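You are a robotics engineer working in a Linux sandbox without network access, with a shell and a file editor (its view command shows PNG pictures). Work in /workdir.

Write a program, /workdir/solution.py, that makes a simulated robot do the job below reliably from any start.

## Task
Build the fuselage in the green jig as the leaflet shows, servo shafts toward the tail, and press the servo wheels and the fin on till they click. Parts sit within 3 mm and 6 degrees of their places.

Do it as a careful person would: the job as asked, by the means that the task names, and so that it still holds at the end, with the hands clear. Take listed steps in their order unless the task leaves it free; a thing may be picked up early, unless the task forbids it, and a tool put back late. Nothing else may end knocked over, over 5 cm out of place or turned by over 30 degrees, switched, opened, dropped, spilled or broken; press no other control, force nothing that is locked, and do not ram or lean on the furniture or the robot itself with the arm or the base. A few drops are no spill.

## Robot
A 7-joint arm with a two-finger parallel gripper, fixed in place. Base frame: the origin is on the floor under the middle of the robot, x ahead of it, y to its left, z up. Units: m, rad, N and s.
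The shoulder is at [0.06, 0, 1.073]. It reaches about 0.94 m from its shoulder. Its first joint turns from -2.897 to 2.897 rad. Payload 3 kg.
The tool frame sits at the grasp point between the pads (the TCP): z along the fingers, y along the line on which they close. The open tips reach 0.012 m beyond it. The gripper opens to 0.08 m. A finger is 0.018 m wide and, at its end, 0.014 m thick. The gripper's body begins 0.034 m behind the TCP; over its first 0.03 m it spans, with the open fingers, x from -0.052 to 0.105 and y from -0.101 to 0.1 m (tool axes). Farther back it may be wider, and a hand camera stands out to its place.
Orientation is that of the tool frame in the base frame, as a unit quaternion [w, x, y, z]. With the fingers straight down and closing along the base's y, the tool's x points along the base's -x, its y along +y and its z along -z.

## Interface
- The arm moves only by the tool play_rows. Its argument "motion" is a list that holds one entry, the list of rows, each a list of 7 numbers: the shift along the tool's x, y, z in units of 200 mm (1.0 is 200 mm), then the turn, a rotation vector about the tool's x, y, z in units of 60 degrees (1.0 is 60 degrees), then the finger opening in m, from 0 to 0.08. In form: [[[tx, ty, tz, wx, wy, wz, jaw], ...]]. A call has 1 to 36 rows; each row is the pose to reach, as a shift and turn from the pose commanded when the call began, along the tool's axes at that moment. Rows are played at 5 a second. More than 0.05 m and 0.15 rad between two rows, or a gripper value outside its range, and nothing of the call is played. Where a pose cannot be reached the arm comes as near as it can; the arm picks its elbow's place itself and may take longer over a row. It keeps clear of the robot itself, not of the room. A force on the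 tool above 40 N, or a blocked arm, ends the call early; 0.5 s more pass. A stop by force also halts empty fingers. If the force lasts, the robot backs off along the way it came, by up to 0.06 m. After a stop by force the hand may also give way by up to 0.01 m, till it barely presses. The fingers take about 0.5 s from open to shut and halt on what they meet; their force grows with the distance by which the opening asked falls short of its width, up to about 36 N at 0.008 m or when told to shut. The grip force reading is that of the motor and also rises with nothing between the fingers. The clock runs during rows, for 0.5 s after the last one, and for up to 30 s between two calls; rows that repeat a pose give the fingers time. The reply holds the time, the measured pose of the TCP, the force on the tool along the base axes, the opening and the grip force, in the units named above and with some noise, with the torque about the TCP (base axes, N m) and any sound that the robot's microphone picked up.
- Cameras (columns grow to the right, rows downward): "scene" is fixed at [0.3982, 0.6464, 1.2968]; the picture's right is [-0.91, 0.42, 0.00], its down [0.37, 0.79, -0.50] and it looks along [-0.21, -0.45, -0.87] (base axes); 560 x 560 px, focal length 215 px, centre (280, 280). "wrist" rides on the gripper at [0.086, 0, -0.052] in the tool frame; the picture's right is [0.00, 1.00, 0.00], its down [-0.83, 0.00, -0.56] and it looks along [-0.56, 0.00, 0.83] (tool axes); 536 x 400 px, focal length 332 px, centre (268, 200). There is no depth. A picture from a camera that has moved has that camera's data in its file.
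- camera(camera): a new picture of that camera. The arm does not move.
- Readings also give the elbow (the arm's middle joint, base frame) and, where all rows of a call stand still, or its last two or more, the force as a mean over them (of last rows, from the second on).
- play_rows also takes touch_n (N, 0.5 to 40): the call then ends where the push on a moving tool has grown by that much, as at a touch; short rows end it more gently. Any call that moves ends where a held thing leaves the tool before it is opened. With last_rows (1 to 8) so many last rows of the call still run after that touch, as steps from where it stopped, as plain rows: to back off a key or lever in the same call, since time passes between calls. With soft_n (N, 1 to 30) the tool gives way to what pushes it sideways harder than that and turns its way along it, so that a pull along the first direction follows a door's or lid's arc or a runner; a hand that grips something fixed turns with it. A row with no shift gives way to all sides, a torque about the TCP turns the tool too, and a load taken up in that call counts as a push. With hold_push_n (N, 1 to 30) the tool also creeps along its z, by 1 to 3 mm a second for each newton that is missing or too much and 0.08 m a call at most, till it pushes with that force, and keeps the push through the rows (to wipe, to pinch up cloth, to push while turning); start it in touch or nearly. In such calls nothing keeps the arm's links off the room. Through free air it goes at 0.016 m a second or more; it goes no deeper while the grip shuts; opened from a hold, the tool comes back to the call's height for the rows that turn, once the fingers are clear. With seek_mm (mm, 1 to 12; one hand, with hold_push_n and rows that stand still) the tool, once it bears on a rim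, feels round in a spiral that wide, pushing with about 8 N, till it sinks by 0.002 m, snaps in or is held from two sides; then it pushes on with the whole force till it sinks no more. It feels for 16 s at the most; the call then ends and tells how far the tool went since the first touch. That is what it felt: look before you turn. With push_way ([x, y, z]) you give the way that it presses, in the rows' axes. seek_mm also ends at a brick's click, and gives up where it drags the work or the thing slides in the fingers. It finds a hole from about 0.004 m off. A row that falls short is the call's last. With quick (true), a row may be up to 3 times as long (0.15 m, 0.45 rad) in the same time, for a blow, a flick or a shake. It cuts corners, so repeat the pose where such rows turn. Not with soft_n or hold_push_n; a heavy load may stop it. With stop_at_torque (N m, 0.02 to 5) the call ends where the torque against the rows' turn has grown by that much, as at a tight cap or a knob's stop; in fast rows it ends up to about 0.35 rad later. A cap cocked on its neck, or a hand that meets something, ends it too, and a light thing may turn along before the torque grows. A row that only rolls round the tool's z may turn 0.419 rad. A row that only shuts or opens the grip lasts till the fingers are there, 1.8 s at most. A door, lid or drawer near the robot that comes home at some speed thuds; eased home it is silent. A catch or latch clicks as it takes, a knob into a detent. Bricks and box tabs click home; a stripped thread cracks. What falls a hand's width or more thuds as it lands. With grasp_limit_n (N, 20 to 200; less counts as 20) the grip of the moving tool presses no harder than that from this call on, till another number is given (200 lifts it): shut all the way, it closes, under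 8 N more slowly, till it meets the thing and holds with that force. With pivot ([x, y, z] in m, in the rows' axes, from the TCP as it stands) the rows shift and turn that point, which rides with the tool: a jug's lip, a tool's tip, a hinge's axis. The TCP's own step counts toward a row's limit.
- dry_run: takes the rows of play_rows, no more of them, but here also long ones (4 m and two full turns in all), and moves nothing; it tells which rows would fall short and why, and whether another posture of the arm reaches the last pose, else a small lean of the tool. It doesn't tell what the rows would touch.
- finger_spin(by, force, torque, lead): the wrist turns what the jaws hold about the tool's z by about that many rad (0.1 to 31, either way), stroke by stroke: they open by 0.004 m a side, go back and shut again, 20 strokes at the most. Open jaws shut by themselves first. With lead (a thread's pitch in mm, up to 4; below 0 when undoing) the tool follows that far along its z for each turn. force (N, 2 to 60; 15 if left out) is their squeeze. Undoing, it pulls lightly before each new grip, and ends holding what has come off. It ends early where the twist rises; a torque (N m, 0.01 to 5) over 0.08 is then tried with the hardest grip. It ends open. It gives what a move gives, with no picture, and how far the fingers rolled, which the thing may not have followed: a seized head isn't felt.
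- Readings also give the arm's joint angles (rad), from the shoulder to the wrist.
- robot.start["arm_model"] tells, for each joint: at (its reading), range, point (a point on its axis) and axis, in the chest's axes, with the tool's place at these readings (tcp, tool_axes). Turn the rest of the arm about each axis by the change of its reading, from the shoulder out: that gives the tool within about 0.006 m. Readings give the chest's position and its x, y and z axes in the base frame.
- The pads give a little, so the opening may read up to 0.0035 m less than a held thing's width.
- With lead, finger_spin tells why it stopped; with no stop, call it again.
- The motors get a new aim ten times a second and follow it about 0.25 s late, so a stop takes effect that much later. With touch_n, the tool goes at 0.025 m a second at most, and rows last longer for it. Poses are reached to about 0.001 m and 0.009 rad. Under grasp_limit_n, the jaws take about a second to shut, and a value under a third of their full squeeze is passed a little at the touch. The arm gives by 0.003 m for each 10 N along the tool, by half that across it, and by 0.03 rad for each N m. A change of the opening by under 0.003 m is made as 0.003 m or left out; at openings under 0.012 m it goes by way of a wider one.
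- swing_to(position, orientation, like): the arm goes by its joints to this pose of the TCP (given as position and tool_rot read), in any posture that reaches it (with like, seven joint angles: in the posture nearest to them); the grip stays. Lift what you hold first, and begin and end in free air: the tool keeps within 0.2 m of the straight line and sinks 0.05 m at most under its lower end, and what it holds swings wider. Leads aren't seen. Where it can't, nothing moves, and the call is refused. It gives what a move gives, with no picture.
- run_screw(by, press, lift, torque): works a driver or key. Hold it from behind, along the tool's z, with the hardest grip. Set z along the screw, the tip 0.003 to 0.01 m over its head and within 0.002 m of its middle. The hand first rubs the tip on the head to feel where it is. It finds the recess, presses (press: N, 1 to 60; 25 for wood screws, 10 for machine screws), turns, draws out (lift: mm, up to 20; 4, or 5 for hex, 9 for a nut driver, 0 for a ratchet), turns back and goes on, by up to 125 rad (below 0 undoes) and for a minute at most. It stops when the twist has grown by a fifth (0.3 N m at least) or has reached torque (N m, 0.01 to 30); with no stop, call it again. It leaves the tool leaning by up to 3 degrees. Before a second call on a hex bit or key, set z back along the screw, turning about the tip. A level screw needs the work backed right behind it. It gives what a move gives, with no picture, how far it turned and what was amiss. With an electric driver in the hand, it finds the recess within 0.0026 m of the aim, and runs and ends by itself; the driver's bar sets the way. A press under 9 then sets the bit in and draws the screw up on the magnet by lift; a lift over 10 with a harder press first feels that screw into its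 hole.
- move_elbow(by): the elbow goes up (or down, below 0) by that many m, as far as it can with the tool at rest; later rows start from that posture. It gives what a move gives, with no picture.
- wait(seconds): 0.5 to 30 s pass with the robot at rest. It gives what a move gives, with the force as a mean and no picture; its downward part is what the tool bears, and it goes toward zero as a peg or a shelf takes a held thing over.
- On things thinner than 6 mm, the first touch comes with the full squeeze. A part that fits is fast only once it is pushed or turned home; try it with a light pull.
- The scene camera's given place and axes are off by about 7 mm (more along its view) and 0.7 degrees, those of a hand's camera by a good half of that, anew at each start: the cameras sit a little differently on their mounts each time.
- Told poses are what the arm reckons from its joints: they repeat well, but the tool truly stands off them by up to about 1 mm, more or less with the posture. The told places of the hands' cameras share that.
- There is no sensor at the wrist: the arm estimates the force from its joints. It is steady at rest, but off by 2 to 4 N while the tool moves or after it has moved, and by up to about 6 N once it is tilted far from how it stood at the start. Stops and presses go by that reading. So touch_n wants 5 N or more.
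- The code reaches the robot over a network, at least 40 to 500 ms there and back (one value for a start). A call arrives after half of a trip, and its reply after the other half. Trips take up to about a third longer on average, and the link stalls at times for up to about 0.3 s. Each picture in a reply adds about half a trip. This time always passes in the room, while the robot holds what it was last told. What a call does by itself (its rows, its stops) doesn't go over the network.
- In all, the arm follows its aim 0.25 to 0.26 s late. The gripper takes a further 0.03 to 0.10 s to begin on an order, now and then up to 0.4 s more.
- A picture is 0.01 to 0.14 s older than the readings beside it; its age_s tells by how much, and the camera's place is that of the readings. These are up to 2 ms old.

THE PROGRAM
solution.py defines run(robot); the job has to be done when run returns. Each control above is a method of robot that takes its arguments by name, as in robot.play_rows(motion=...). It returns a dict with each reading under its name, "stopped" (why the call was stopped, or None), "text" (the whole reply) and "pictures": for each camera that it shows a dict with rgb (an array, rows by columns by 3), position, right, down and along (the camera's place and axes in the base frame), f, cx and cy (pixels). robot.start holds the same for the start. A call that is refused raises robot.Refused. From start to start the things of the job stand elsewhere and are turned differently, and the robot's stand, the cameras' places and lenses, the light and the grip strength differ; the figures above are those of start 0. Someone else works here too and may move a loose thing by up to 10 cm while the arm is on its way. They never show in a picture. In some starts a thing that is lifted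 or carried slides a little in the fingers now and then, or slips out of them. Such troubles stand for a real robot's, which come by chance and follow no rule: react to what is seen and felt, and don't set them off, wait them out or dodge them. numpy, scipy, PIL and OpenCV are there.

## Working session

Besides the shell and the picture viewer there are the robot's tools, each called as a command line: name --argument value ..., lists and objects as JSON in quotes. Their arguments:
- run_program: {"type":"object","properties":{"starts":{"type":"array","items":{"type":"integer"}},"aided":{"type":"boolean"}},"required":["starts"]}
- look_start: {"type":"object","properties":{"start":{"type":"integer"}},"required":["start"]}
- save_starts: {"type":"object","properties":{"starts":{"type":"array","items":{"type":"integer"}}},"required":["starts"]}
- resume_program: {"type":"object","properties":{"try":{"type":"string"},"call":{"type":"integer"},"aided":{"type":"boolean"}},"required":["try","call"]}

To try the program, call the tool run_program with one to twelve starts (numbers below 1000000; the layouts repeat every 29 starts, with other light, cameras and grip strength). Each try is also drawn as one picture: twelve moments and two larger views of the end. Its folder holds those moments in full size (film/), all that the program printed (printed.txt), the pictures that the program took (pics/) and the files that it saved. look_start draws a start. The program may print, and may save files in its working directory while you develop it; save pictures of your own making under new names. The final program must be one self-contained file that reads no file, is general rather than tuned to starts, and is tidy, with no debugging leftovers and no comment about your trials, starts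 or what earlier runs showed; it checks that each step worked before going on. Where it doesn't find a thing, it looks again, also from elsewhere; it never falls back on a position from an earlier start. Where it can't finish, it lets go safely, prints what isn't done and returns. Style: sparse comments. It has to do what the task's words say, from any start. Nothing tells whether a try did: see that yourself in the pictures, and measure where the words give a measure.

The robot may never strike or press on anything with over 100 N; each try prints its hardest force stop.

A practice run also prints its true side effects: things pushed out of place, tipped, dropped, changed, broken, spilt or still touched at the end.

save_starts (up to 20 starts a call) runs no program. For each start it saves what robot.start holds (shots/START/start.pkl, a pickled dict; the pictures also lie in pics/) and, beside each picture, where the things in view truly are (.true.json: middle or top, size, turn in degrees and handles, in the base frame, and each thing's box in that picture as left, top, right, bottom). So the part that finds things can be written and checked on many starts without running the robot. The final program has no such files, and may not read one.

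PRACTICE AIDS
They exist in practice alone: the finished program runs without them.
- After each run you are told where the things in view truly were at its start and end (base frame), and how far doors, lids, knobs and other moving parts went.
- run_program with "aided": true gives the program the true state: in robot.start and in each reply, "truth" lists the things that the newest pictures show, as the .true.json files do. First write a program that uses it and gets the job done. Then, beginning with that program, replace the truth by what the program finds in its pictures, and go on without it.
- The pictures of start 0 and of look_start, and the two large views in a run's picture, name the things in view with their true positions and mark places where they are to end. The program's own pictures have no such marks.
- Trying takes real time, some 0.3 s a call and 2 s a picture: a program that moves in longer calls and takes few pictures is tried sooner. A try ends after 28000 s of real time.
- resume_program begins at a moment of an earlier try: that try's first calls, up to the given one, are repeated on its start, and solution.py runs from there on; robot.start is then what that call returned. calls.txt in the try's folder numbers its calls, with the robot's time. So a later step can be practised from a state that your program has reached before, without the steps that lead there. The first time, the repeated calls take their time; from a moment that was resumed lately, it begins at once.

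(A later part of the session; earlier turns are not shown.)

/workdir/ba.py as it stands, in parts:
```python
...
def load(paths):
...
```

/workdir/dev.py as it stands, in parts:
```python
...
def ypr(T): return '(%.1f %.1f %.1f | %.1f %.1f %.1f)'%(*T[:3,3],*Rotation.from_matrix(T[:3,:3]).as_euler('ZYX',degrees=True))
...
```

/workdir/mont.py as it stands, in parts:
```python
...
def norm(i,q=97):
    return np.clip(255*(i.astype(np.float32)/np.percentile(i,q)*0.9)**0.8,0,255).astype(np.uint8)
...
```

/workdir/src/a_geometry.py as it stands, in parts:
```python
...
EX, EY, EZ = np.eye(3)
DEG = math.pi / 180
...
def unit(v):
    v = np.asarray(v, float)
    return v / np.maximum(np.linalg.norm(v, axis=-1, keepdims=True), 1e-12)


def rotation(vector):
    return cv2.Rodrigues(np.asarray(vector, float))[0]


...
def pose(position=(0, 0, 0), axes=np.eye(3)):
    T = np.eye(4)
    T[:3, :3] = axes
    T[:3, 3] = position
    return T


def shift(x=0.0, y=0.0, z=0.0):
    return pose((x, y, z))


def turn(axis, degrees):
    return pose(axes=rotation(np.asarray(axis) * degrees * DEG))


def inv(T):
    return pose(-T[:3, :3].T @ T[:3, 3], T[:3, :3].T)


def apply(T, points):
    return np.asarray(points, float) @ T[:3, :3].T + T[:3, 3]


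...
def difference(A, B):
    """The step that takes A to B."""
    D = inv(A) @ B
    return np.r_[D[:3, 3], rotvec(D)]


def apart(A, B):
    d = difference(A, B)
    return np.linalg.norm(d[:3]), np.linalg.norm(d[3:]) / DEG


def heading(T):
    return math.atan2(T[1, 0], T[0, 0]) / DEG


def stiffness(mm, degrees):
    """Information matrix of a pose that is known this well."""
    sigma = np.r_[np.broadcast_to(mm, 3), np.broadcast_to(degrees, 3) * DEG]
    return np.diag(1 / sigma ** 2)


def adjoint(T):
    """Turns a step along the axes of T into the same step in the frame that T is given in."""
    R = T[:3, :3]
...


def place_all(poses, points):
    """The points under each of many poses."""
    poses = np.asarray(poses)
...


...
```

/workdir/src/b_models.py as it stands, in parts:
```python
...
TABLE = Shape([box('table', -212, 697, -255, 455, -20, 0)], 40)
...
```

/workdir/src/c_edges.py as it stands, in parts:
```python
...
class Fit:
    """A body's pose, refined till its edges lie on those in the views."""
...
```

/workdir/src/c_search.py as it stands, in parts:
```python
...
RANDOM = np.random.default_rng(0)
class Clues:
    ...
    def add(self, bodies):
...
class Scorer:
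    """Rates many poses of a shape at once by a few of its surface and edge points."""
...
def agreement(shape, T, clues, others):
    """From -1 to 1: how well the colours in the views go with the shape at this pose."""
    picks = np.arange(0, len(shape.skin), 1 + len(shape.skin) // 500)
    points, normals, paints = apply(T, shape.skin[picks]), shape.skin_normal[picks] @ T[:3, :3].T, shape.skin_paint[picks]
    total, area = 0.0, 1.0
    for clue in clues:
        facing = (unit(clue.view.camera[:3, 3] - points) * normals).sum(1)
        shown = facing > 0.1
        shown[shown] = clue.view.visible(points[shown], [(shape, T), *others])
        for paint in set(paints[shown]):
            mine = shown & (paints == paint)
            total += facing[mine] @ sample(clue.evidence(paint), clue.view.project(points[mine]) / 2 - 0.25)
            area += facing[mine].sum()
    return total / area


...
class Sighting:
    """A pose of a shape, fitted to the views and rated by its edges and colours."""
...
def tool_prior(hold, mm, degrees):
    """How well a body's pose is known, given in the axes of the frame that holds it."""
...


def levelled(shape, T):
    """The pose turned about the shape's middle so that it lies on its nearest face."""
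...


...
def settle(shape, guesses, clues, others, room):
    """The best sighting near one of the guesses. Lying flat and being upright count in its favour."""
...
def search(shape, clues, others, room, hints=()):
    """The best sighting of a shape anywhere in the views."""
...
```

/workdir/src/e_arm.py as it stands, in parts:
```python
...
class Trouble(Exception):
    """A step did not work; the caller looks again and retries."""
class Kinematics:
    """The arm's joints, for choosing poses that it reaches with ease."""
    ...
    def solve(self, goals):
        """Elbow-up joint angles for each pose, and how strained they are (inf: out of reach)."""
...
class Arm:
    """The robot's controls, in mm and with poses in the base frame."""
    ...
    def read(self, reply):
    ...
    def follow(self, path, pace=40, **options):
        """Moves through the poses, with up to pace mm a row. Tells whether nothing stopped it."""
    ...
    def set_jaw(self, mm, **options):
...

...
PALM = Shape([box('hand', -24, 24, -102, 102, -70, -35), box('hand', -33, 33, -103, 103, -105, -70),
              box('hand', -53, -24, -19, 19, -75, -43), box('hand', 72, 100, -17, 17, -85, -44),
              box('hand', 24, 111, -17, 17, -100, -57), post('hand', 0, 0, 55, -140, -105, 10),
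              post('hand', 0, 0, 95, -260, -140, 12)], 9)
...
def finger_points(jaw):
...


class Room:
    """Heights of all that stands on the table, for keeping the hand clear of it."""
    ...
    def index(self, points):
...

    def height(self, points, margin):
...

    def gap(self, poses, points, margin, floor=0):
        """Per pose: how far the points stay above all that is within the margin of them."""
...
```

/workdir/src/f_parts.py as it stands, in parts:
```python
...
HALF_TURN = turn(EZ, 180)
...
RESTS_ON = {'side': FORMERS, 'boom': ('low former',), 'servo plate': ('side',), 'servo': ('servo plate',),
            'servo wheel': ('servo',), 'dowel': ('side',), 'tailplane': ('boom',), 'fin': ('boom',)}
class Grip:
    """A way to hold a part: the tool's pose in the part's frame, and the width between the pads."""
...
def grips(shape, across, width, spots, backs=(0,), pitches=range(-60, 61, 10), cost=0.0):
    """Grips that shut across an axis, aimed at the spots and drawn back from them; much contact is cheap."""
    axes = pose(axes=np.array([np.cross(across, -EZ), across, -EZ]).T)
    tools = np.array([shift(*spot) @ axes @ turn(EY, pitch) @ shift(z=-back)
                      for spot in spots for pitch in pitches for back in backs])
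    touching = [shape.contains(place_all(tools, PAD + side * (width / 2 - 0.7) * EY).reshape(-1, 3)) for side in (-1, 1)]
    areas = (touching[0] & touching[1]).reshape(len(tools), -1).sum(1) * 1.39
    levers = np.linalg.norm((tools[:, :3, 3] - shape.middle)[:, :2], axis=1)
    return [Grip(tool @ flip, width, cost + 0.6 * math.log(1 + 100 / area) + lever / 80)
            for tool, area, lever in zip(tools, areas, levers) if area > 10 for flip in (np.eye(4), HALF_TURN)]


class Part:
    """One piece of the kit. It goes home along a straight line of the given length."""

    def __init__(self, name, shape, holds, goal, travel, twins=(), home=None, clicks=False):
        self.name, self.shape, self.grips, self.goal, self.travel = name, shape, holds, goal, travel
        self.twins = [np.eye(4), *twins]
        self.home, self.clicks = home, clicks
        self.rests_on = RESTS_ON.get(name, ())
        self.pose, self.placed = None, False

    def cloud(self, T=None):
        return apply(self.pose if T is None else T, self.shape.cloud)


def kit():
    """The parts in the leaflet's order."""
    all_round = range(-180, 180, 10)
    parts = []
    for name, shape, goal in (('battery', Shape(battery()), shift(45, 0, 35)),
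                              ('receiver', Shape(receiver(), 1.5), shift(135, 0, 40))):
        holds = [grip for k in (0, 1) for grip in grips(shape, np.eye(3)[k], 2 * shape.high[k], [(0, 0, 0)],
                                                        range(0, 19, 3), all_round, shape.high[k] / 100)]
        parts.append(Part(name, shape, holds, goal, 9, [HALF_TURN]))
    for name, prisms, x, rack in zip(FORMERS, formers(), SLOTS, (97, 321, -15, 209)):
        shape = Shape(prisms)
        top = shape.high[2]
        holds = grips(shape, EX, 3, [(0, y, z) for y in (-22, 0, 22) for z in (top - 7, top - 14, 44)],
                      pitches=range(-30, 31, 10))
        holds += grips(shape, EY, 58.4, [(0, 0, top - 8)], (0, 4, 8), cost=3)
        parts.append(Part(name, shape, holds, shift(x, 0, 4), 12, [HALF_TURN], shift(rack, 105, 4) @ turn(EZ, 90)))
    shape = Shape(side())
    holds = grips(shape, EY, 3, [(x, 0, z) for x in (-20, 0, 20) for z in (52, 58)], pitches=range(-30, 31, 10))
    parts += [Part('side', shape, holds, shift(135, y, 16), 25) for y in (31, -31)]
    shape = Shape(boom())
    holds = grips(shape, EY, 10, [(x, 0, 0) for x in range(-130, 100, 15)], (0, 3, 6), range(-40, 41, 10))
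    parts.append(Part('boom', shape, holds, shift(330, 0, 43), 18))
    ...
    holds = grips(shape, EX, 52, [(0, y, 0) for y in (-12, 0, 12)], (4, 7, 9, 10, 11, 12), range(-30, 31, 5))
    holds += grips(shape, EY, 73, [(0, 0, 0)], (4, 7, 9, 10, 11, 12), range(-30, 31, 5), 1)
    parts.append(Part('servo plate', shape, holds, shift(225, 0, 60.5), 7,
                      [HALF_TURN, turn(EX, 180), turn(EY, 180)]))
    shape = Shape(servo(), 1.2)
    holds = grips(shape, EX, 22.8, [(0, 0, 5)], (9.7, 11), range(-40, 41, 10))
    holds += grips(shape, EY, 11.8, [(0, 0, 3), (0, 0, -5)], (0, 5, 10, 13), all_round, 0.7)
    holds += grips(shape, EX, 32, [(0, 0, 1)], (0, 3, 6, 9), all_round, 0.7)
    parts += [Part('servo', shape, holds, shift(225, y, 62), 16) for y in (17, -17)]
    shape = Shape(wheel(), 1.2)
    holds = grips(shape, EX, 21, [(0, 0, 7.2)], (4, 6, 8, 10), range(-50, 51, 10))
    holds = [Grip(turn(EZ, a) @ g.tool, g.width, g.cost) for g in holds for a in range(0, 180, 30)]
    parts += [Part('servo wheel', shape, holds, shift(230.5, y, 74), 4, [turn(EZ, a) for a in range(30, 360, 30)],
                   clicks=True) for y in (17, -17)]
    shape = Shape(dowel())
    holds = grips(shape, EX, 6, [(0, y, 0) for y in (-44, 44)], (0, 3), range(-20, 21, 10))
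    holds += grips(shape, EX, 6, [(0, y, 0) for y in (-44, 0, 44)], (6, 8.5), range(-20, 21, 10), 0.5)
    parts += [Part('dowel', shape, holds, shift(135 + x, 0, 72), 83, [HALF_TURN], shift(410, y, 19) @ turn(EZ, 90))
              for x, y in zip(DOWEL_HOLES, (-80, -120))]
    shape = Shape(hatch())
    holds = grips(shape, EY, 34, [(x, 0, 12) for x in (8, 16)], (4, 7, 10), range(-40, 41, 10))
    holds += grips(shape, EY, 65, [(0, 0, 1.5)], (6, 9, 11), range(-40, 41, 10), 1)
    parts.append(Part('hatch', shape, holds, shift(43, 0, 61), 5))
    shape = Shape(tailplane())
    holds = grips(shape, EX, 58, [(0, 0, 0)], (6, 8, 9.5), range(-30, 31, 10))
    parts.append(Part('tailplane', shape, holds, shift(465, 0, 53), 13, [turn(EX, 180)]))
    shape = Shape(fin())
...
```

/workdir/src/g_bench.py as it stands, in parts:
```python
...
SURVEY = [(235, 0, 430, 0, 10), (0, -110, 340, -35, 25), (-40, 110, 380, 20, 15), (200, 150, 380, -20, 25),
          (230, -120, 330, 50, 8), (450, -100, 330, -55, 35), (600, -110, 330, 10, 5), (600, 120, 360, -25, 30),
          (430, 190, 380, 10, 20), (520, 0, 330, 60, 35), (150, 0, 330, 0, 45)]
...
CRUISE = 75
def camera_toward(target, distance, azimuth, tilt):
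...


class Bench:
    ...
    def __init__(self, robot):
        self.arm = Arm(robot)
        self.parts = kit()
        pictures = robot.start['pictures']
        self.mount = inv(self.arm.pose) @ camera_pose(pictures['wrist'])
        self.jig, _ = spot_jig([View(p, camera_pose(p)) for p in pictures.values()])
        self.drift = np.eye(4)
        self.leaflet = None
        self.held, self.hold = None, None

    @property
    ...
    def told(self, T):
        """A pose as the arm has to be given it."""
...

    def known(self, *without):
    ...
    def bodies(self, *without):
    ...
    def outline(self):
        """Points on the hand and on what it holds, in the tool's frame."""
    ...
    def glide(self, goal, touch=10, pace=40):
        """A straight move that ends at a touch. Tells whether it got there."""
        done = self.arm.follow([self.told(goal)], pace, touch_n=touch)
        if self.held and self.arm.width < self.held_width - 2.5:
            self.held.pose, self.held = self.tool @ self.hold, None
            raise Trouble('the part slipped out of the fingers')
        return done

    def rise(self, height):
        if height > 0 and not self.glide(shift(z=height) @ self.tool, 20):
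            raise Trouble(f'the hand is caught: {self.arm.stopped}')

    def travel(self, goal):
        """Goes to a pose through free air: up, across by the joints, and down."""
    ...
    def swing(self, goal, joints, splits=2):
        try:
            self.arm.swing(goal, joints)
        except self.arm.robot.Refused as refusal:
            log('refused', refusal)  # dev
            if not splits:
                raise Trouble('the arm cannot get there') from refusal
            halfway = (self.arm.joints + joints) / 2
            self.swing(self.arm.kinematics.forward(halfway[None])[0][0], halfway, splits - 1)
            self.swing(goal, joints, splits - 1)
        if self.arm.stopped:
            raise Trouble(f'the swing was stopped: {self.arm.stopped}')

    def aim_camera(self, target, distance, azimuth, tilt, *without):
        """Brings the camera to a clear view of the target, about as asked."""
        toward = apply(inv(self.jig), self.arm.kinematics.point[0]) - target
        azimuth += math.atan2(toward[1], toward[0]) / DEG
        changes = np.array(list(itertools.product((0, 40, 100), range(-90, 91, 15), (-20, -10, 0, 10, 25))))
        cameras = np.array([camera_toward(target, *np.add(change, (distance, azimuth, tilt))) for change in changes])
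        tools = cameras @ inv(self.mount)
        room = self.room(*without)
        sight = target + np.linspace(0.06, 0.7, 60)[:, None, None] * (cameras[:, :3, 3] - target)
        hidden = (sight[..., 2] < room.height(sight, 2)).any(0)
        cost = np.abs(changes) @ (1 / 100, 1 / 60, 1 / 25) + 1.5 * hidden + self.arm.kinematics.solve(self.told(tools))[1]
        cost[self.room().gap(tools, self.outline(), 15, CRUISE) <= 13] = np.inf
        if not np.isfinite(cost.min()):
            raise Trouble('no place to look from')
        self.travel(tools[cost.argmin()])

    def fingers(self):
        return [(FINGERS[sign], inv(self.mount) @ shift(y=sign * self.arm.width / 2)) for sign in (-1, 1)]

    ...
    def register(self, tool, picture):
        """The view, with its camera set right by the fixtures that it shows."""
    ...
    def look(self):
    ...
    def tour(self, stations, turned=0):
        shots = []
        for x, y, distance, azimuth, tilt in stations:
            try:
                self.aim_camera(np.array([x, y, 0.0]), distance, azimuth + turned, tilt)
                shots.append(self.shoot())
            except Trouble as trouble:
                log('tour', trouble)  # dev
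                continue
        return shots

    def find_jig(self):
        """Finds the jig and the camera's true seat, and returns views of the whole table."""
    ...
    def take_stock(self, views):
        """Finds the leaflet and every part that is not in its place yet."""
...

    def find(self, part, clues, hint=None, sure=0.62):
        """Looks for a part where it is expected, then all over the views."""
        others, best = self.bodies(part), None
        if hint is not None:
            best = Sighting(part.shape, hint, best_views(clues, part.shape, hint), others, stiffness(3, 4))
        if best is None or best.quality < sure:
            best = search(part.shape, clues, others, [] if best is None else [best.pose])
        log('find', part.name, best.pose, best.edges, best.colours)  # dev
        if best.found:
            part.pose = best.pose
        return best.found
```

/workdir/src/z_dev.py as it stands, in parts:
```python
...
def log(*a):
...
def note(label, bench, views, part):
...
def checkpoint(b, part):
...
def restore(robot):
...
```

View /workdir/tmp/a.png

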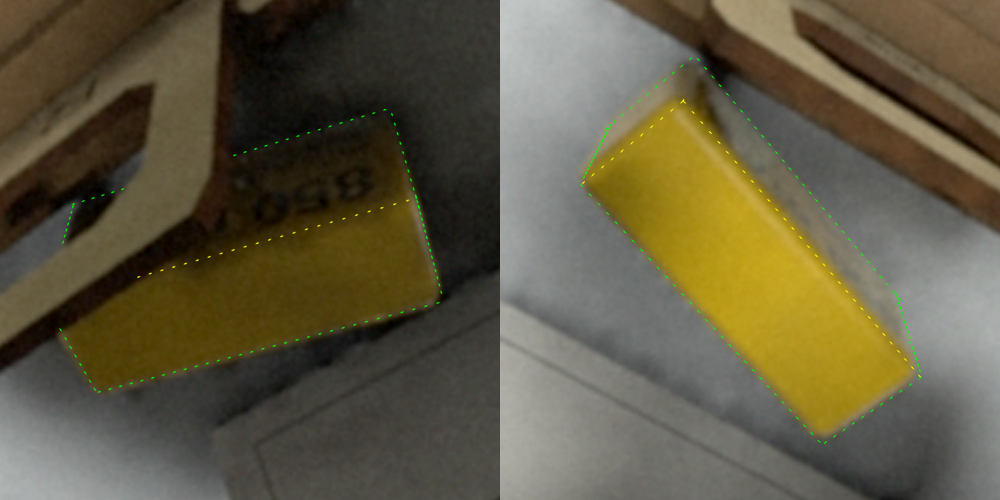

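```bash
cd /workdir && python3 - <<'E'
p='/workdir/src/c_search.py'; s=open(p).read()
s=s.replace("        shown = facing > 0.1\n","        shown = facing > 0.25\n")
open(p,'w').write(s)
p='/workdir/src/e_arm.py'; s=open(p).read()
s+='''
    def hidden(self, points, eyes):
        """Per eye: the share of the points that lie behind something."""
        sight = points[:, None, None] + np.linspace(0.04, 0.8, 70)[:, None] * (eyes[:, None] - points[:, None, None])
        return (sight[..., 2] < self.height(sight, 2)).any(2).mean(0)
'''
open(p,'w').write(s)

p='/workdir/src/f_parts.py'; s=open(p).read()
a=s.index('class Part:'); b=s.index('def kit():')
s=s[:a]+'''class Part:
    """One piece of the kit. It goes home along a straight line of the given length."""

    def __init__(self, name, shape, holds, goal, travel, twins=(), home=None, clicks=False, axis=None, faces=()):
        self.name, self.shape, self.grips, self.goal, self.travel = name, shape, holds, goal, travel
        self.twins = [np.eye(4), *twins]
        self.home, self.clicks, self.axis = home, clicks, axis
        self.faces = [np.eye(4), *faces]
        self.rests_on = RESTS_ON.get(name, ())
        self.size = (shape.high - shape.low).max()
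        self.pose, self.prior, self.placed = None, None, False

    def cloud(self, T=None):
        return apply(self.pose if T is None else T, self.shape.cloud)

    def marks(self, T):
        return self.cloud(T)[::len(self.shape.cloud) // 16]

    def tidy(self, T):
        """Of the poses that look the same as T, the one that is turned most like the goal."""
        if self.axis is not None:
            axis = T[:3, self.axis]
            x = unit(np.cross(axis, EZ) + 0.03 * np.cross(axis, np.cross(EX, axis)) * (self.axis == 2))
            T = pose(T[:3, 3], np.array([x, axis, np.cross(x, axis)] if self.axis == 1 else [x, np.cross(axis, x), axis]).T)
        return max((T @ twin for twin in self.twins), key=lambda other: np.trace(other) + 3 * other[2, 2])

    def error(self):
        """How far the part is from its goal, in mm and degrees."""
        distance = np.linalg.norm(apply(self.pose, self.shape.middle) - apply(self.goal, self.shape.middle))
        if self.axis is None:
            return distance, apart(self.goal, self.pose)[1]
        return distance, math.acos(min(self.pose[self.axis, self.axis], 1)) / DEG


'''+s[b:]
s=s.replace('''    levers = np.linalg.norm((tools[:, :3, 3] - shape.middle)[:, :2], axis=1)
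''','''    levers = np.linalg.norm(tools[:, :3, 3] - shape.middle, axis=1)
''')
s=s.replace('''    parts = []
    for name, shape, goal in''','''    on_side, on_end = [turn(EX, 90), turn(EX, -90)], [turn(EY, 90), turn(EY, -90)]
    parts = []
    for name, shape, goal in''')
s=s.replace("parts.append(Part(name, shape, holds, goal, 9, [HALF_TURN]))","parts.append(Part(name, shape, holds, goal, 9, [HALF_TURN], faces=on_side + on_end))")
s=s.replace("parts += [Part('servo', shape, holds, shift(225, y, 62), 16) for y in (17, -17)]","parts += [Part('servo', shape, holds, shift(225, y, 62), 16, faces=on_side) for y in (17, -17)]")
s=s.replace("clicks=True) for y in (17, -17)]","clicks=True, axis=2) for y in (17, -17)]")
s=s.replace('''[HALF_TURN], shift(410, y, 19) @ turn(EZ, 90))
              for x, y''','''[HALF_TURN], shift(410, y, 19) @ turn(EZ, 90),
                   axis=1) for x, y''')
s=s.replace('''for z in (top - 7, top - 14, 44)],''','''for z in (top - 8, top - 14, top - 20)],''')
open(p,'w').write(s)

p='/workdir/src/g_bench.py'; s=open(p).read()
a=s.index('    def aim_camera('); b=s.index('    def fingers(')
s=s[:a]+'''    def aim_camera(self, marks, distance, azimuth, tilt, *without):
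        """Brings the camera to a clear view of some points, about as asked. Returns the azimuth taken."""
        target = (marks.min(0) + marks.max(0)) / 2
        toward = apply(inv(self.jig), self.arm.kinematics.point[0]) - target
        home = math.atan2(toward[1], toward[0]) / DEG
        changes = np.array(list(itertools.product((0, 40, 100), range(-105, 106, 15), (-20, -10, 0, 10, 25))))
        cameras = np.array([camera_toward(target, *(change + (distance, home + azimuth, tilt))) for change in changes])
        tools = cameras @ inv(self.mount)
        cost = (np.abs(changes) @ (1 / 100, 1 / 70, 1 / 25) + 3 * self.room(*without).hidden(marks, cameras[:, :3, 3])
                + self.arm.kinematics.solve(self.told(tools))[1])
        cost[self.room().gap(tools, self.outline(), 15, CRUISE) <= 13] = np.inf
        if not np.isfinite(cost.min()):
            raise Trouble('no place to look from')
        self.travel(tools[cost.argmin()])
        return azimuth + changes[cost.argmin(), 1]

'''+s[b:]
s=s.replace("self.aim_camera(np.array([x, y, 0.0]), distance, azimuth + turned, tilt)","self.aim_camera(np.array([[x, y, 25.0]]), distance - 20, azimuth + turned, tilt)")
a=s.index('    def find(self')
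s=s[:a]+'''    def find(self, part, clues, hint=None, sure=0.7):
        """Looks for a part where it is expected, then all over the views."""
        others, room, best = self.bodies(part), self.room(part), None
        if hint is not None:
            best = settle(part.shape, [hint], clues, others, room)
        if best is None or best.quality < sure:
            best = search(part.shape, clues, others, room, [] if best is None else [best.pose])
        log('find', part.name, best.pose, best.edges, best.colours)  # dev
        if best.found:
            part.pose = part.tidy(best.pose)
            part.prior = adjoint(inv(best.pose) @ part.pose).T @ best.prior @ adjoint(inv(best.pose) @ part.pose)
        return best.found

    def inspect(self, part):
        """Measures a part from two near views, which it returns. Looks farther afield if it is gone."""
        for effort in range(5):
            if part.pose is not None:
                before, views, azimuth = part.pose, [], -35 + 40 * effort * (-1) ** effort
                for tilt in (35, 22):
                    azimuth = self.aim_camera(part.marks(before), 160 + 0.35 * part.size, azimuth, tilt, part)
                    azimuth += 70 if azimuth < 0 else -70
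                    views.append(self.look())
                found = self.find(part, self.clues(views, part), before, 0.7 if part.size > 70 else np.inf)
                note('inspect', self, views, part)  # dev
                moved = np.linalg.norm(apply(part.pose, part.shape.middle) - apply(before, part.shape.middle))
                if found and moved < 25:
                    return views
                if found:
                    continue
                x, y, _ = apply(before, part.shape.middle)
                views = [self.register(*shot) for shot in self.tour([(x, y, 340, a, 20) for a in (-70, 0, 70)])]
                if effort < 2 and self.find(part, self.clues(views, part)):
                    continue
            self.take_stock([self.register(*shot) for shot in self.tour(SURVEY, 30 * effort * (-1) ** effort)])
        raise Trouble(f'the {part.name} was not found')
'''
s=s.replace('''        done = self.arm.follow([self.told(goal)], pace, touch_n=touch)
        if self.held and self.arm.width < self.held_width - 2.5:
            self.held.pose, self.held = self.tool @ self.hold, None
            raise Trouble('the part slipped out of the fingers')
        return done
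''','''        done = self.arm.follow([self.told(goal)], pace, touch_n=touch)
        self.mind_grip()
        return done

    def mind_grip(self):
        if self.held and self.arm.width < max(self.held_width - 3, 0.5):
            part, self.held = self.held, None
            part.pose = self.tool @ self.hold
            part.pose[2, 3] -= max(self.room(part).gap([part.pose], part.shape.cloud, 0)[0], 0)
            raise Trouble(f'the {part.name} slipped out of the fingers')
''')
s=s.replace('''        if self.arm.stopped:
            raise Trouble(f'the swing''','''        self.mind_grip()
        if self.arm.stopped:
            raise Trouble(f'the swing''')
s=s.replace("        self.held, self.hold = None, None\n","        self.held, self.hold, self.held_width = None, None, 0\n")
open(p,'w').write(s)
E
cat > src/h_plan.py <<'E'


# ---------------------------------------------------------------- planning a move

class Plan:
    """A part's way from where it lies to a target pose, in one grip."""

    def __init__(self, grip, twin, target, openings, cost):
        self.grip, self.twin, self.target, self.openings, self.cost = grip, twin, target, openings, cost


def upward(tool):
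    """The direction nearest to straight up that runs along the pads."""
    return unit(EZ - tool[2, 1] * tool[:3, 1])


class Planner:
    """Finds grips for one part among all else that is on the bench."""

    def __init__(self, bench, part, *ignored):
        self.bench, self.part = bench, part
        self.room = bench.room(part, *ignored)

    def rate(self, T, grips):
        """For each grip on the part at pose T: how awkward it is (inf: impossible), and the opening."""
        room, own = self.room, Room([self.part.cloud(T)])
        tools, widths = T @ np.array([g.tool for g in grips]), np.array([g.width for g in grips])
        lean = np.arccos(np.clip(-tools[:, 2, 2], -1, 1)) / DEG
        fine = (lean < 62) & (np.abs(tools[:, 2, 1]) < 0.7)
        for points in (PALM.corners, PALM.cloud):
            for obstacles in (room, own):
                fine[fine] = obstacles.gap(tools[fine], points, 4) > 2
        costs, openings = np.full(len(tools), np.inf), np.zeros(len(tools))
        for width in set(widths[fine]):
            rest = fine & (widths == width)
            rest[rest] = room.gap(tools[rest], finger_points(width), 0) > 0.5
            for play, margin, price in ((7, 4, 0), (7, 1, 0.4), (4.5, 1, 0.6), (3, 1, 1.2)):
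                opening = np.clip(width + 2 * play, 12, 80)
                fits = rest.copy()
                fits[fits] = room.gap(tools[fits], finger_points(opening), margin) > 0.5
                fits[fits] = own.gap(tools[fits], finger_points(opening), 0) > 0
                costs[fits], openings[fits] = price + (lean[fits] / 35) ** 2, opening
                rest &= ~fits
        fine = np.isfinite(costs)
        if fine.any():
            eyes = (tools[fine] @ self.bench.mount)[:, :3, 3] + 25 * EZ
            costs[fine] += (self.bench.arm.kinematics.solve(self.bench.told(tools[fine]))[1]
                            + room.hidden(self.part.marks(T), eyes))
        return costs, openings

    def holds(self, grips=None):
        """The ways to take the part from where it lies: grip, twin, cost and opening."""
        grips = self.part.grips if grips is None else grips
        return [(grip, twin, cost + grip.cost, opening) for twin in (self.part.twins if grips else [])
                for grip, cost, opening in zip(grips, *self.rate(self.part.pose @ twin, grips)) if np.isfinite(cost)]

    def best(self, holds, target):
        holds = sorted(holds, key=lambda hold: hold[2])
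        if not holds:
            return None
        costs, openings = self.rate(target, [hold[0] for hold in holds])
        costs = costs + [hold[2] for hold in holds]
        k = costs.argmin()
        return Plan(*holds[k][:2], target, (holds[k][3], openings[k]), costs[k]) if np.isfinite(costs[k]) else None

    def final_grips(self):
        return [g for g, cost in zip(self.part.grips, self.rate(self.part.goal, self.part.grips)[0]) if np.isfinite(cost)]

    def direct(self):
        return self.best(self.holds(self.final_grips()), self.part.goal)

    def spots(self, attitude, count=24):
        """Poses in this attitude on bare table, the roomiest and handiest first."""
        footprint = self.part.cloud(attitude)
        lying = shift(*-apply(attitude, self.part.shape.middle)[:2], -footprint[:, 2].min()) @ attitude
        footprint = self.part.cloud(lying)[::len(footprint) // 80] * (1, 1, 0)
        places = np.array([shift(x, y) for x in range(-170, 680, 20) for y in range(-230, 330, 20)])
        poses = (places[:, None] @ np.array([turn(EZ, yaw) for yaw in range(0, 360, 30)])).reshape(-1, 4, 4)
        spread = place_all(poses, footprint)[..., :2]
        on_table = ((spread > TABLE.low[:2] + 15) & (spread < TABLE.high[:2] - 15)).all((1, 2))
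        poses = poses[on_table & (self.room.gap(poses, footprint, 9) >= 0)]
        reach = np.linalg.norm(self.bench.told(poses)[:, :2, 3], axis=1)
        cost = np.abs(reach - 550) / 150 + RANDOM.random(len(poses))
        for margin in (18, 30):
            cost += self.room.gap(poses, footprint, margin) < 0
        return poses[np.argsort(cost)[:count]] @ lying

    def aside(self, holds, face):
        """The best plan that sets the part down on a face, on free ground. It may be let go at a slant."""
        slants = [np.eye(4)] + [turn(axis, angle) for axis in (EX, EY) for angle in (-12, 12)] * (len(self.part.faces) > 1)
        plans = []
        for k, slant in enumerate(slants):
            attitude = slant @ face
            mine = sorted((h for h in holds if (attitude @ h[0].tool)[2, 2] < -0.55), key=lambda h: h[2])[:150]
            for target in self.spots(attitude, 12 if k else 24) if mine else []:
                plan = self.best(mine, target)
                if plan:
                    plan.cost += 0.5 * bool(k)
                    plans.append(plan)
            if plans and min(plan.cost for plan in plans) < 2:
                break
        return min(plans, key=lambda plan: plan.cost, default=None)

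    def staging(self):
        """A plan that leaves the part on free ground, upright if it can be."""
        holds = self.holds()
        return next(filter(None, (self.aside(holds, face) for face in self.part.faces)), None)
E
cat > src/i_build.py <<'E'


# ---------------------------------------------------------------- building

class Builder(Bench):
    """Takes the parts one by one and puts them in their places."""

    def pick(self, part, plan, views):
        self.arm.set_jaw(plan.openings[0])
        part.pose = part.pose @ plan.twin
        prior = adjoint(plan.twin).T @ part.prior @ adjoint(plan.twin) + stiffness(2, 2)
        grasp = part.pose @ plan.grip.tool
        self.travel(shift(*30 * upward(grasp)) @ grasp)
        view, others = self.look(), self.bodies(part)
        now = Sighting(part.shape, part.pose, self.clues([view], part), others, stiffness(0.7, 1))
        log('pre-grasp', now.edges, now.colours, difference(part.pose, now.pose))  # dev
        if now.quality < 0.35 and not np.allclose(part.doubted, grasp[:3, 3], atol=6):
            note('moved', self, [view], part)  # dev
            part.doubted = grasp[:3, 3]
            raise Trouble(f'the {part.name} has moved')
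        part.pose = Fit(part.shape, part.pose, [*views, view], others, prior, (4, 2.5)).pose
        note('pre-grasp', self, [view], part)  # dev
        grasp = part.pose @ plan.grip.tool
        up = upward(grasp)
        low = self.room(part).gap([grasp], finger_points(plan.grip.width), 0)[0] < 2.5
        if not self.glide(shift(*20 * up) @ grasp):
            raise Trouble(f'the hand met something by the {part.name}')
        self.glide(shift(*-5 * low * up) @ grasp, 7, 2)
        x, _, z, _, pitch, _ = difference(self.tool, grasp)
        log('down', low, self.tool[2, 3], self.arm.force, difference(self.tool, grasp))  # dev
        if z > 2.5:
            raise Trouble(f'the fingers met something by the {part.name}')
        self.arm.set_jaw(0)
        self.arm.rest()
        log('gripped', self.arm.width, plan.grip.width, self.arm.force, difference(self.tool, grasp))  # dev
        if not max(plan.grip.width - 4, 0.7) < self.arm.width < plan.grip.width + 1.5:
            self.arm.set_jaw(plan.openings[0])
            raise Trouble(f'the grip on the {part.name} failed')
        self.held, self.held_width = part, self.arm.width
        self.hold = pose((x, 0, z), rotation(pitch * EY)) @ inv(plan.grip.tool)
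        self.rise(25)

    def sight(self, bases=()):
        """Measures the held part in the hand, and those that it is to rest on. Tells whether it slid."""
        part, view = self.held, self.look()
        tool, others, clues = self.tool, self.bodies(), self.clues([view])
        best = firm = Sighting(part.shape, tool @ self.hold, clues, others,
                               tool_prior(self.hold, (0.6, 0.6, 0.4), (0.8, 1.5, 0.8)), (8, 4, 2.5))
        slides = np.array([shift(*-drop * upward(tool)) @ tool @ turn(EY, pitch) @ self.hold
                           for drop in np.arange(-6, 30, 1.5) for pitch in range(-45, 46, 3)])
        for T in slides[np.argsort(-Scorer(part.shape, clues, 1, 600)(slides))[:4]]:
            prior = tool_prior(inv(tool) @ T, (1, 0.6, 2), (0.8, 3, 0.8))
            slid = Sighting(part.shape, T, clues, others, prior, (8, 4, 2.5))
            if slid.quality > max(best.quality, firm.quality + 0.1):
                best = slid
        log('in hand', best is not firm, firm.edges, firm.colours, best.edges, best.colours, adjoint(self.hold) @ difference(tool @ self.hold, best.pose))  # dev
        part.pose, self.hold = best.pose, inv(tool) @ best.pose
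        for base in bases:
            others = self.bodies(base) + [(part.shape, part.pose)]
            fit = Fit(base.shape, base.pose, [view], others, stiffness((0.5, 0.5, 0.2), 0.3), (4, 2.5))
            base.pose = fit.pose
            log('base', base.name, fit.score, difference(base.goal, base.pose))  # dev
        note('sight', self, [view], part)  # dev
        return best is not firm

    def bases(self, part):
        """The placed parts that hold this one."""
        tree = cKDTree(part.cloud(part.goal))
        return [p for p in self.parts if p.placed and p.name in part.rests_on and tree.query(p.cloud(p.goal))[0].min() < 3]

    def place_of(self, part):
        """The part's goal, shifted by as much as the parts that hold it are off theirs."""
        tree, offsets = cKDTree(part.cloud(part.goal)), []
        for base in self.bases(part):
            near = tree.query(base.cloud(base.goal))[0] < 3
            offsets.append((base.cloud()[near] - base.cloud(base.goal)[near]).mean(0))
        return shift(*np.mean(offsets or [np.zeros(3)], 0)) @ part.goal

    def seat(self, part, plan):
        way = -np.sign(plan.grip.tool[1, 3]) * EY if part.name == 'dowel' else -EZ
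        force, bases = 28 if part.clicks else 8, self.bases(part)

        def short_of(distance):
            return shift(*-distance * way) @ self.place_of(part) @ inv(self.hold)

        def missing():
            return way @ (short_of(0) - self.tool)[:3, 3]

        def line_up():
            for looks in range(5):
                slid = self.sight(bases)
                if slid:
                    self.glide(shift(z=15) @ short_of(part.travel + 5))
                elif not self.glide(short_of(part.travel + 5)):
                    self.rise(15)
                elif looks:
                    return
            raise Trouble(f'the {part.name} cannot be lined up')

        self.travel(shift(z=25) @ short_of(part.travel + 5))
        for attempt in range(3):
            line_up()
            self.glide(short_of(-force * 0.3), force, 1.2)
            log('pushed', missing(), self.arm.force, difference(short_of(0), self.tool))  # dev
            if missing() > 1.2:
                self.sight()
            if missing() > 1.2 or part.clicks and 'click' not in self.arm.text:
                self.arm.play([self.arm.pose] * 5, hold_push_n=28 if part.clicks else 12, seek_mm=3,
                              push_way=list(map(float, way @ self.tool[:3, :3])))
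                log('sought', missing(), [l for l in self.arm.text.split('\n') if 'since' in l], difference(short_of(0), self.tool))  # dev
            if missing() <= 1.2:
                return self.release(plan.openings[1])
            self.glide(shift(*-way * (part.travel + 8 - missing())) @ self.tool, 25)
        raise Trouble(f'the {part.name} does not go in')

    def release(self, opening):
        self.held.pose, self.held = self.tool @ self.hold, None
        self.arm.set_jaw(opening)
        self.rise(30)

    def set_down(self, plan):
        self.travel(shift(z=35) @ plan.target @ inv(self.hold))
        self.sight()
        self.glide(shift(z=12) @ plan.target @ inv(self.hold))
        self.glide(shift(z=-4) @ plan.target @ inv(self.hold), 6, 1.5)
        log('set down', difference(plan.target, self.tool @ self.hold))  # dev
        part = self.held
        self.release(plan.openings[1])
        part.pose = levelled(part.shape, part.pose)

    def check(self, part):
        """Tells whether the part is seen in its place."""
        views = [self.look()]
        self.aim_camera(part.marks(part.goal), 160 + 0.35 * part.size, 0, 40, part)
        views.append(self.look())
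        clues = self.clues(views, part)
        seen = Sighting(part.shape, part.pose, clues, self.bodies(part), stiffness(1.5, 2))
        part.pose = part.tidy(seen.pose)
        log('check', part.name, seen.edges, seen.colours, difference(part.goal, part.pose))  # dev
        note('check', self, views, part)  # dev
        off, turned = part.error()
        return seen.found and off < 2.2 and turned < 4

    def move_aside(self, part):
        views = self.inspect(part)
        plan = Planner(self, part).staging()
        if plan is None:
            raise Trouble(f'the {part.name} cannot be gripped')
        log('aside', part.name, plan.target, plan.grip.tool, plan.grip.width, plan.openings, plan.cost)  # dev
        self.pick(part, plan, views)
        self.set_down(plan)

    def in_the_way(self, part):
        """The loose parts that lie on this one, or where one of the next parts goes."""
        coming = [p.cloud(p.goal) for p in self.parts if not p.placed]
        building, below = Room(coming), Room([part.cloud()])
        blockers = []
        for other in self.known(part):
            points = other.cloud()
            under = below.height(points, 1)
            covers = (under > 0).sum() > 3 and np.median((points[:, 2] - under)[under > 0]) > 0
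            if not other.placed and (covers or (building.height(points, 8) > 0).any()):
                blockers.append(other)
        return blockers

    def advance(self, part):
        """One step toward having the part in its place."""
        blockers = self.in_the_way(part) if part.pose is not None else []
        if blockers:
            return self.move_aside(max(blockers, key=lambda p: p.cloud()[:, 2].min()))
        views = self.inspect(part)
        off, turned = part.error()
        if off < 2.2 and turned < 4:
            part.placed = True
            return
        plan = Planner(self, part).direct()
        if plan is None:
            return self.move_aside(part)
        log('plan', plan.grip.tool, plan.grip.width, plan.openings, plan.cost)  # dev
        self.pick(part, plan, views)
        self.seat(part, plan)
        part.placed = self.check(part)

    def recover(self):
        """Frees the hand after a step that went wrong."""
        if self.held:
            planner = Planner(self, self.held)
            holds = [(Grip(inv(self.hold), self.held_width, 0), np.eye(4), 0, 0)]
            plan = next(filter(None, (planner.aside(holds, face) for face in self.held.faces)), None)
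            self.set_down(plan)
        self.rise(30)

    def build(self):
        if self.leaflet is None:
            self.take_stock(self.find_jig())
        for part in self.parts:
            for attempt in range(4):
                if part.placed:
                    break
                checkpoint(self, part)  # dev
                try:
                    self.advance(part)
                except Trouble as trouble:
                    log('TROUBLE', trouble)  # dev
                    self.recover()
            if not part.placed:
                print('Not done:', part.name)
                break


def run(robot):
    builder = restore(robot) or Builder(robot)  # dev
    builder.build()
E
rm src/h_build.py
sed -i 's/        self.pose, self.prior, self.placed = None, None, False/        self.pose, self.prior, self.placed = None, None, False\n        self.doubted = np.zeros(3)/' src/f_parts.py
cat > tmp/t9.py <<'E'
exec(open('/workdir/dev.py').read())
def offline(f):
    st=pickle.load(open(f,'rb'))
    b=Builder.__new__(Builder); b.arm=Arm.__new__(Arm); b.arm.kinematics=Kinematics.__new__(Kinematics); b.arm.kinematics.__dict__.update(st['kin'])
    b.arm.pose=st['pos']; b.arm.width=80; b.__dict__.update(st['bench']); b.parts=kit(); b.held=b.hold=None
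    for p,(T,placed) in zip(b.parts,st['parts']): p.pose,p.placed=(None if T is None else p.tidy(T)),placed
    return b
if __name__=='__main__':
  for f in sys.argv[1:]:
    b=offline(f)
    for p in b.parts:
        if p.placed: continue
        t=time.time(); bl=b.in_the_way(p); pl=Planner(b,p).direct()
        msg='%s %s'%(p.name,[x.name for x in bl])
        if pl: msg+=' %s w%.0f %s %.2f'%(ypr(pl.grip.tool),pl.grip.width,np.round(pl.openings),pl.cost)
        else:
            pl=Planner(b,p).staging(); msg+=' final %d holds %d STAGE %s'%(len(Planner(b,p).final_grips()),len(Planner(b,p).holds()),pl and (ypr(pl.target),ypr(pl.grip.tool),round(pl.cost,2)))
        print(msg,'%.1fs'%(time.time()-t)); p.pose=p.goal; p.placed=True
E
python3 tmp/t9.py runs/011_start2/state0037.pkl
```

```text
battery ['servo', 'dowel'] (0.0 0.0 9.0 | 0.0 0.0 180.0) w22 [36. 36.] 0.68 0.2s
receiver ['servo', 'dowel'] final 140 holds 0 STAGE None 0.4s
firewall ['servo', 'dowel'] (0.0 -22.0 41.0 | 90.0 0.0 180.0) w3 [17. 17.] 1.35 0.1s
window former ['servo', 'dowel'] (0.0 -22.0 61.0 | -90.0 0.0 180.0) w3 [17. 17.] 0.71 0.3s
forked former ['servo', 'dowel'] (0.0 -22.0 55.0 | 90.0 0.0 180.0) w3 [17. 17.] 0.64 0.3s
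low former ['servo', 'dowel'] (0.0 22.0 41.0 | -90.0 -30.0 180.0) w3 [17. 17.] 1.99 0.1s
side ['servo', 'dowel'] (20.0 0.0 58.0 | 0.0 0.0 180.0) w3 [17. 17.] 0.72 0.1s
side ['servo', 'dowel'] (-20.0 0.0 58.0 | 0.0 -10.0 180.0) w3 [17. 17.] 0.96 0.1s
boom ['servo', 'dowel'] (5.0 0.0 6.0 | 180.0 0.0 180.0) w10 [24. 24.] 0.39 0.2s
servo plate ['servo', 'dowel'] (2.8 0.0 10.6 | 180.0 -15.0 180.0) w73 [80. 80.] 2.50 0.3s
servo ['servo', 'dowel'] (0.0 -1.9 15.8 | 90.0 -10.0 180.0) w23 [37. 37.] 2.08 0.1s
servo ['dowel'] (0.0 0.0 14.7 | 90.0 0.0 180.0) w23 [37. 37.] 1.66 0.1s
servo wheel ['dowel'] (0.0 0.0 13.2 | -90.0 0.0 180.0) w21 [35. 35.] 1.42 1.1s
servo wheel ['dowel'] (0.0 0.0 15.2 | -90.0 0.0 180.0) w21 [35. 35.] 1.05 0.7s
dowel [] (0.0 44.0 3.0 | -90.0 0.0 180.0) w6 [20. 20.] 1.83 0.1s
dowel [] (0.0 0.0 6.0 | 90.0 0.0 180.0) w6 [20. 20.] 1.44 0.1s
hatch [] (9.2 0.0 18.9 | 180.0 -10.0 180.0) w34 [48. 48.] 0.52 0.1s
tailplane [] (0.0 -1.6 9.4 | -90.0 10.0 180.0) w58 [72. 72.] 1.05 0.0s
fin [] (8.0 0.0 53.0 | 180.0 0.0 180.0) w4 [18. 18.] 0.31 0.1s
```

```bash
cd /workdir && cat > tmp/t10.py <<'E'
exec(open('/workdir/tmp/t9.py').read().split("if __name__")[0])
b=offline(sys.argv[1]); p=b.parts[int(sys.argv[2])]
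print(ypr(p.pose),ypr(b.leaflet),apply(inv(b.jig),b.arm.kinematics.point[0]))
P=Planner(b,p); tools=p.pose@np.array([g.tool for g in p.grips])
lean=np.degrees(np.arccos(-tools[:,2,2])); ok=lean<70
q,st=b.arm.kinematics.solve(b.told(tools)); gap=P.room.gap(tools,PALM.cloud,4)
seen=set()
for i in np.flatnonzero(ok&np.isfinite(st)):
    k=(p.grips[i].width,round(lean[i]),round(heading(tools[i])))
    if k in seen: continue
    seen.add(k); js=[j for j in np.flatnonzero(ok) if (p.grips[j].width,round(lean[j]),round(heading(tools[j])))==k]
    print(k,'strain',st[js].round(1),'palm',gap[js].round(0))
E
python3 tmp/t10.py runs/011_start2/state0037.pkl 1
```

```text
(485.8 270.3 21.0 | -45.9 0.7 -178.8) (200.2 247.2 0.0 | -1.9 0.0 -29.0) [ 224.68459182 -562.8518155   333.16015977]
(np.float64(26.0), 31, 44) strain [inf inf 1.  0.7 0.6 0.5 0.4] palm [-129. -125. -118. -115. -112. -104. -101.]
(np.float64(26.0), 31, -136) strain [inf inf 1.  0.7 0.6 0.5 0.4] palm [-129. -125. -118. -115. -112. -104. -101.]
(np.float64(26.0), 41, 43) strain [0.5 0.4 0.3 0.3 0.2 0.2 0.1] palm [-118. -115. -106. -104. -102.  -93.  -91.]
(np.float64(26.0), 41, -137) strain [0.5 0.4 0.3 0.3 0.2 0.2 0.1] palm [-118. -115. -106. -104. -102.  -93.  -91.]
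(np.float64(26.0), 51, 43) strain [0.5 0.4 0.4 0.3 0.3 0.3 0.2] palm [-114. -108. -105. -101.  -95.  -88.  -84.]
(np.float64(26.0), 51, -137) strain [0.5 0.4 0.4 0.3 0.3 0.3 0.2] palm [-114. -108. -105. -101.  -95.  -88.  -84.]
(np.float64(26.0), 61, 43) strain [1.  0.9 0.9 0.8 0.8 0.8 0.8] palm [-117. -116. -108. -100.  -98.  -97.  -89.]
(np.float64(26.0), 61, -137) strain [1.  1.  0.9 0.8 0.8 0.8 0.8] palm [-117. -116. -108. -100.  -98.  -97.  -89.]
```

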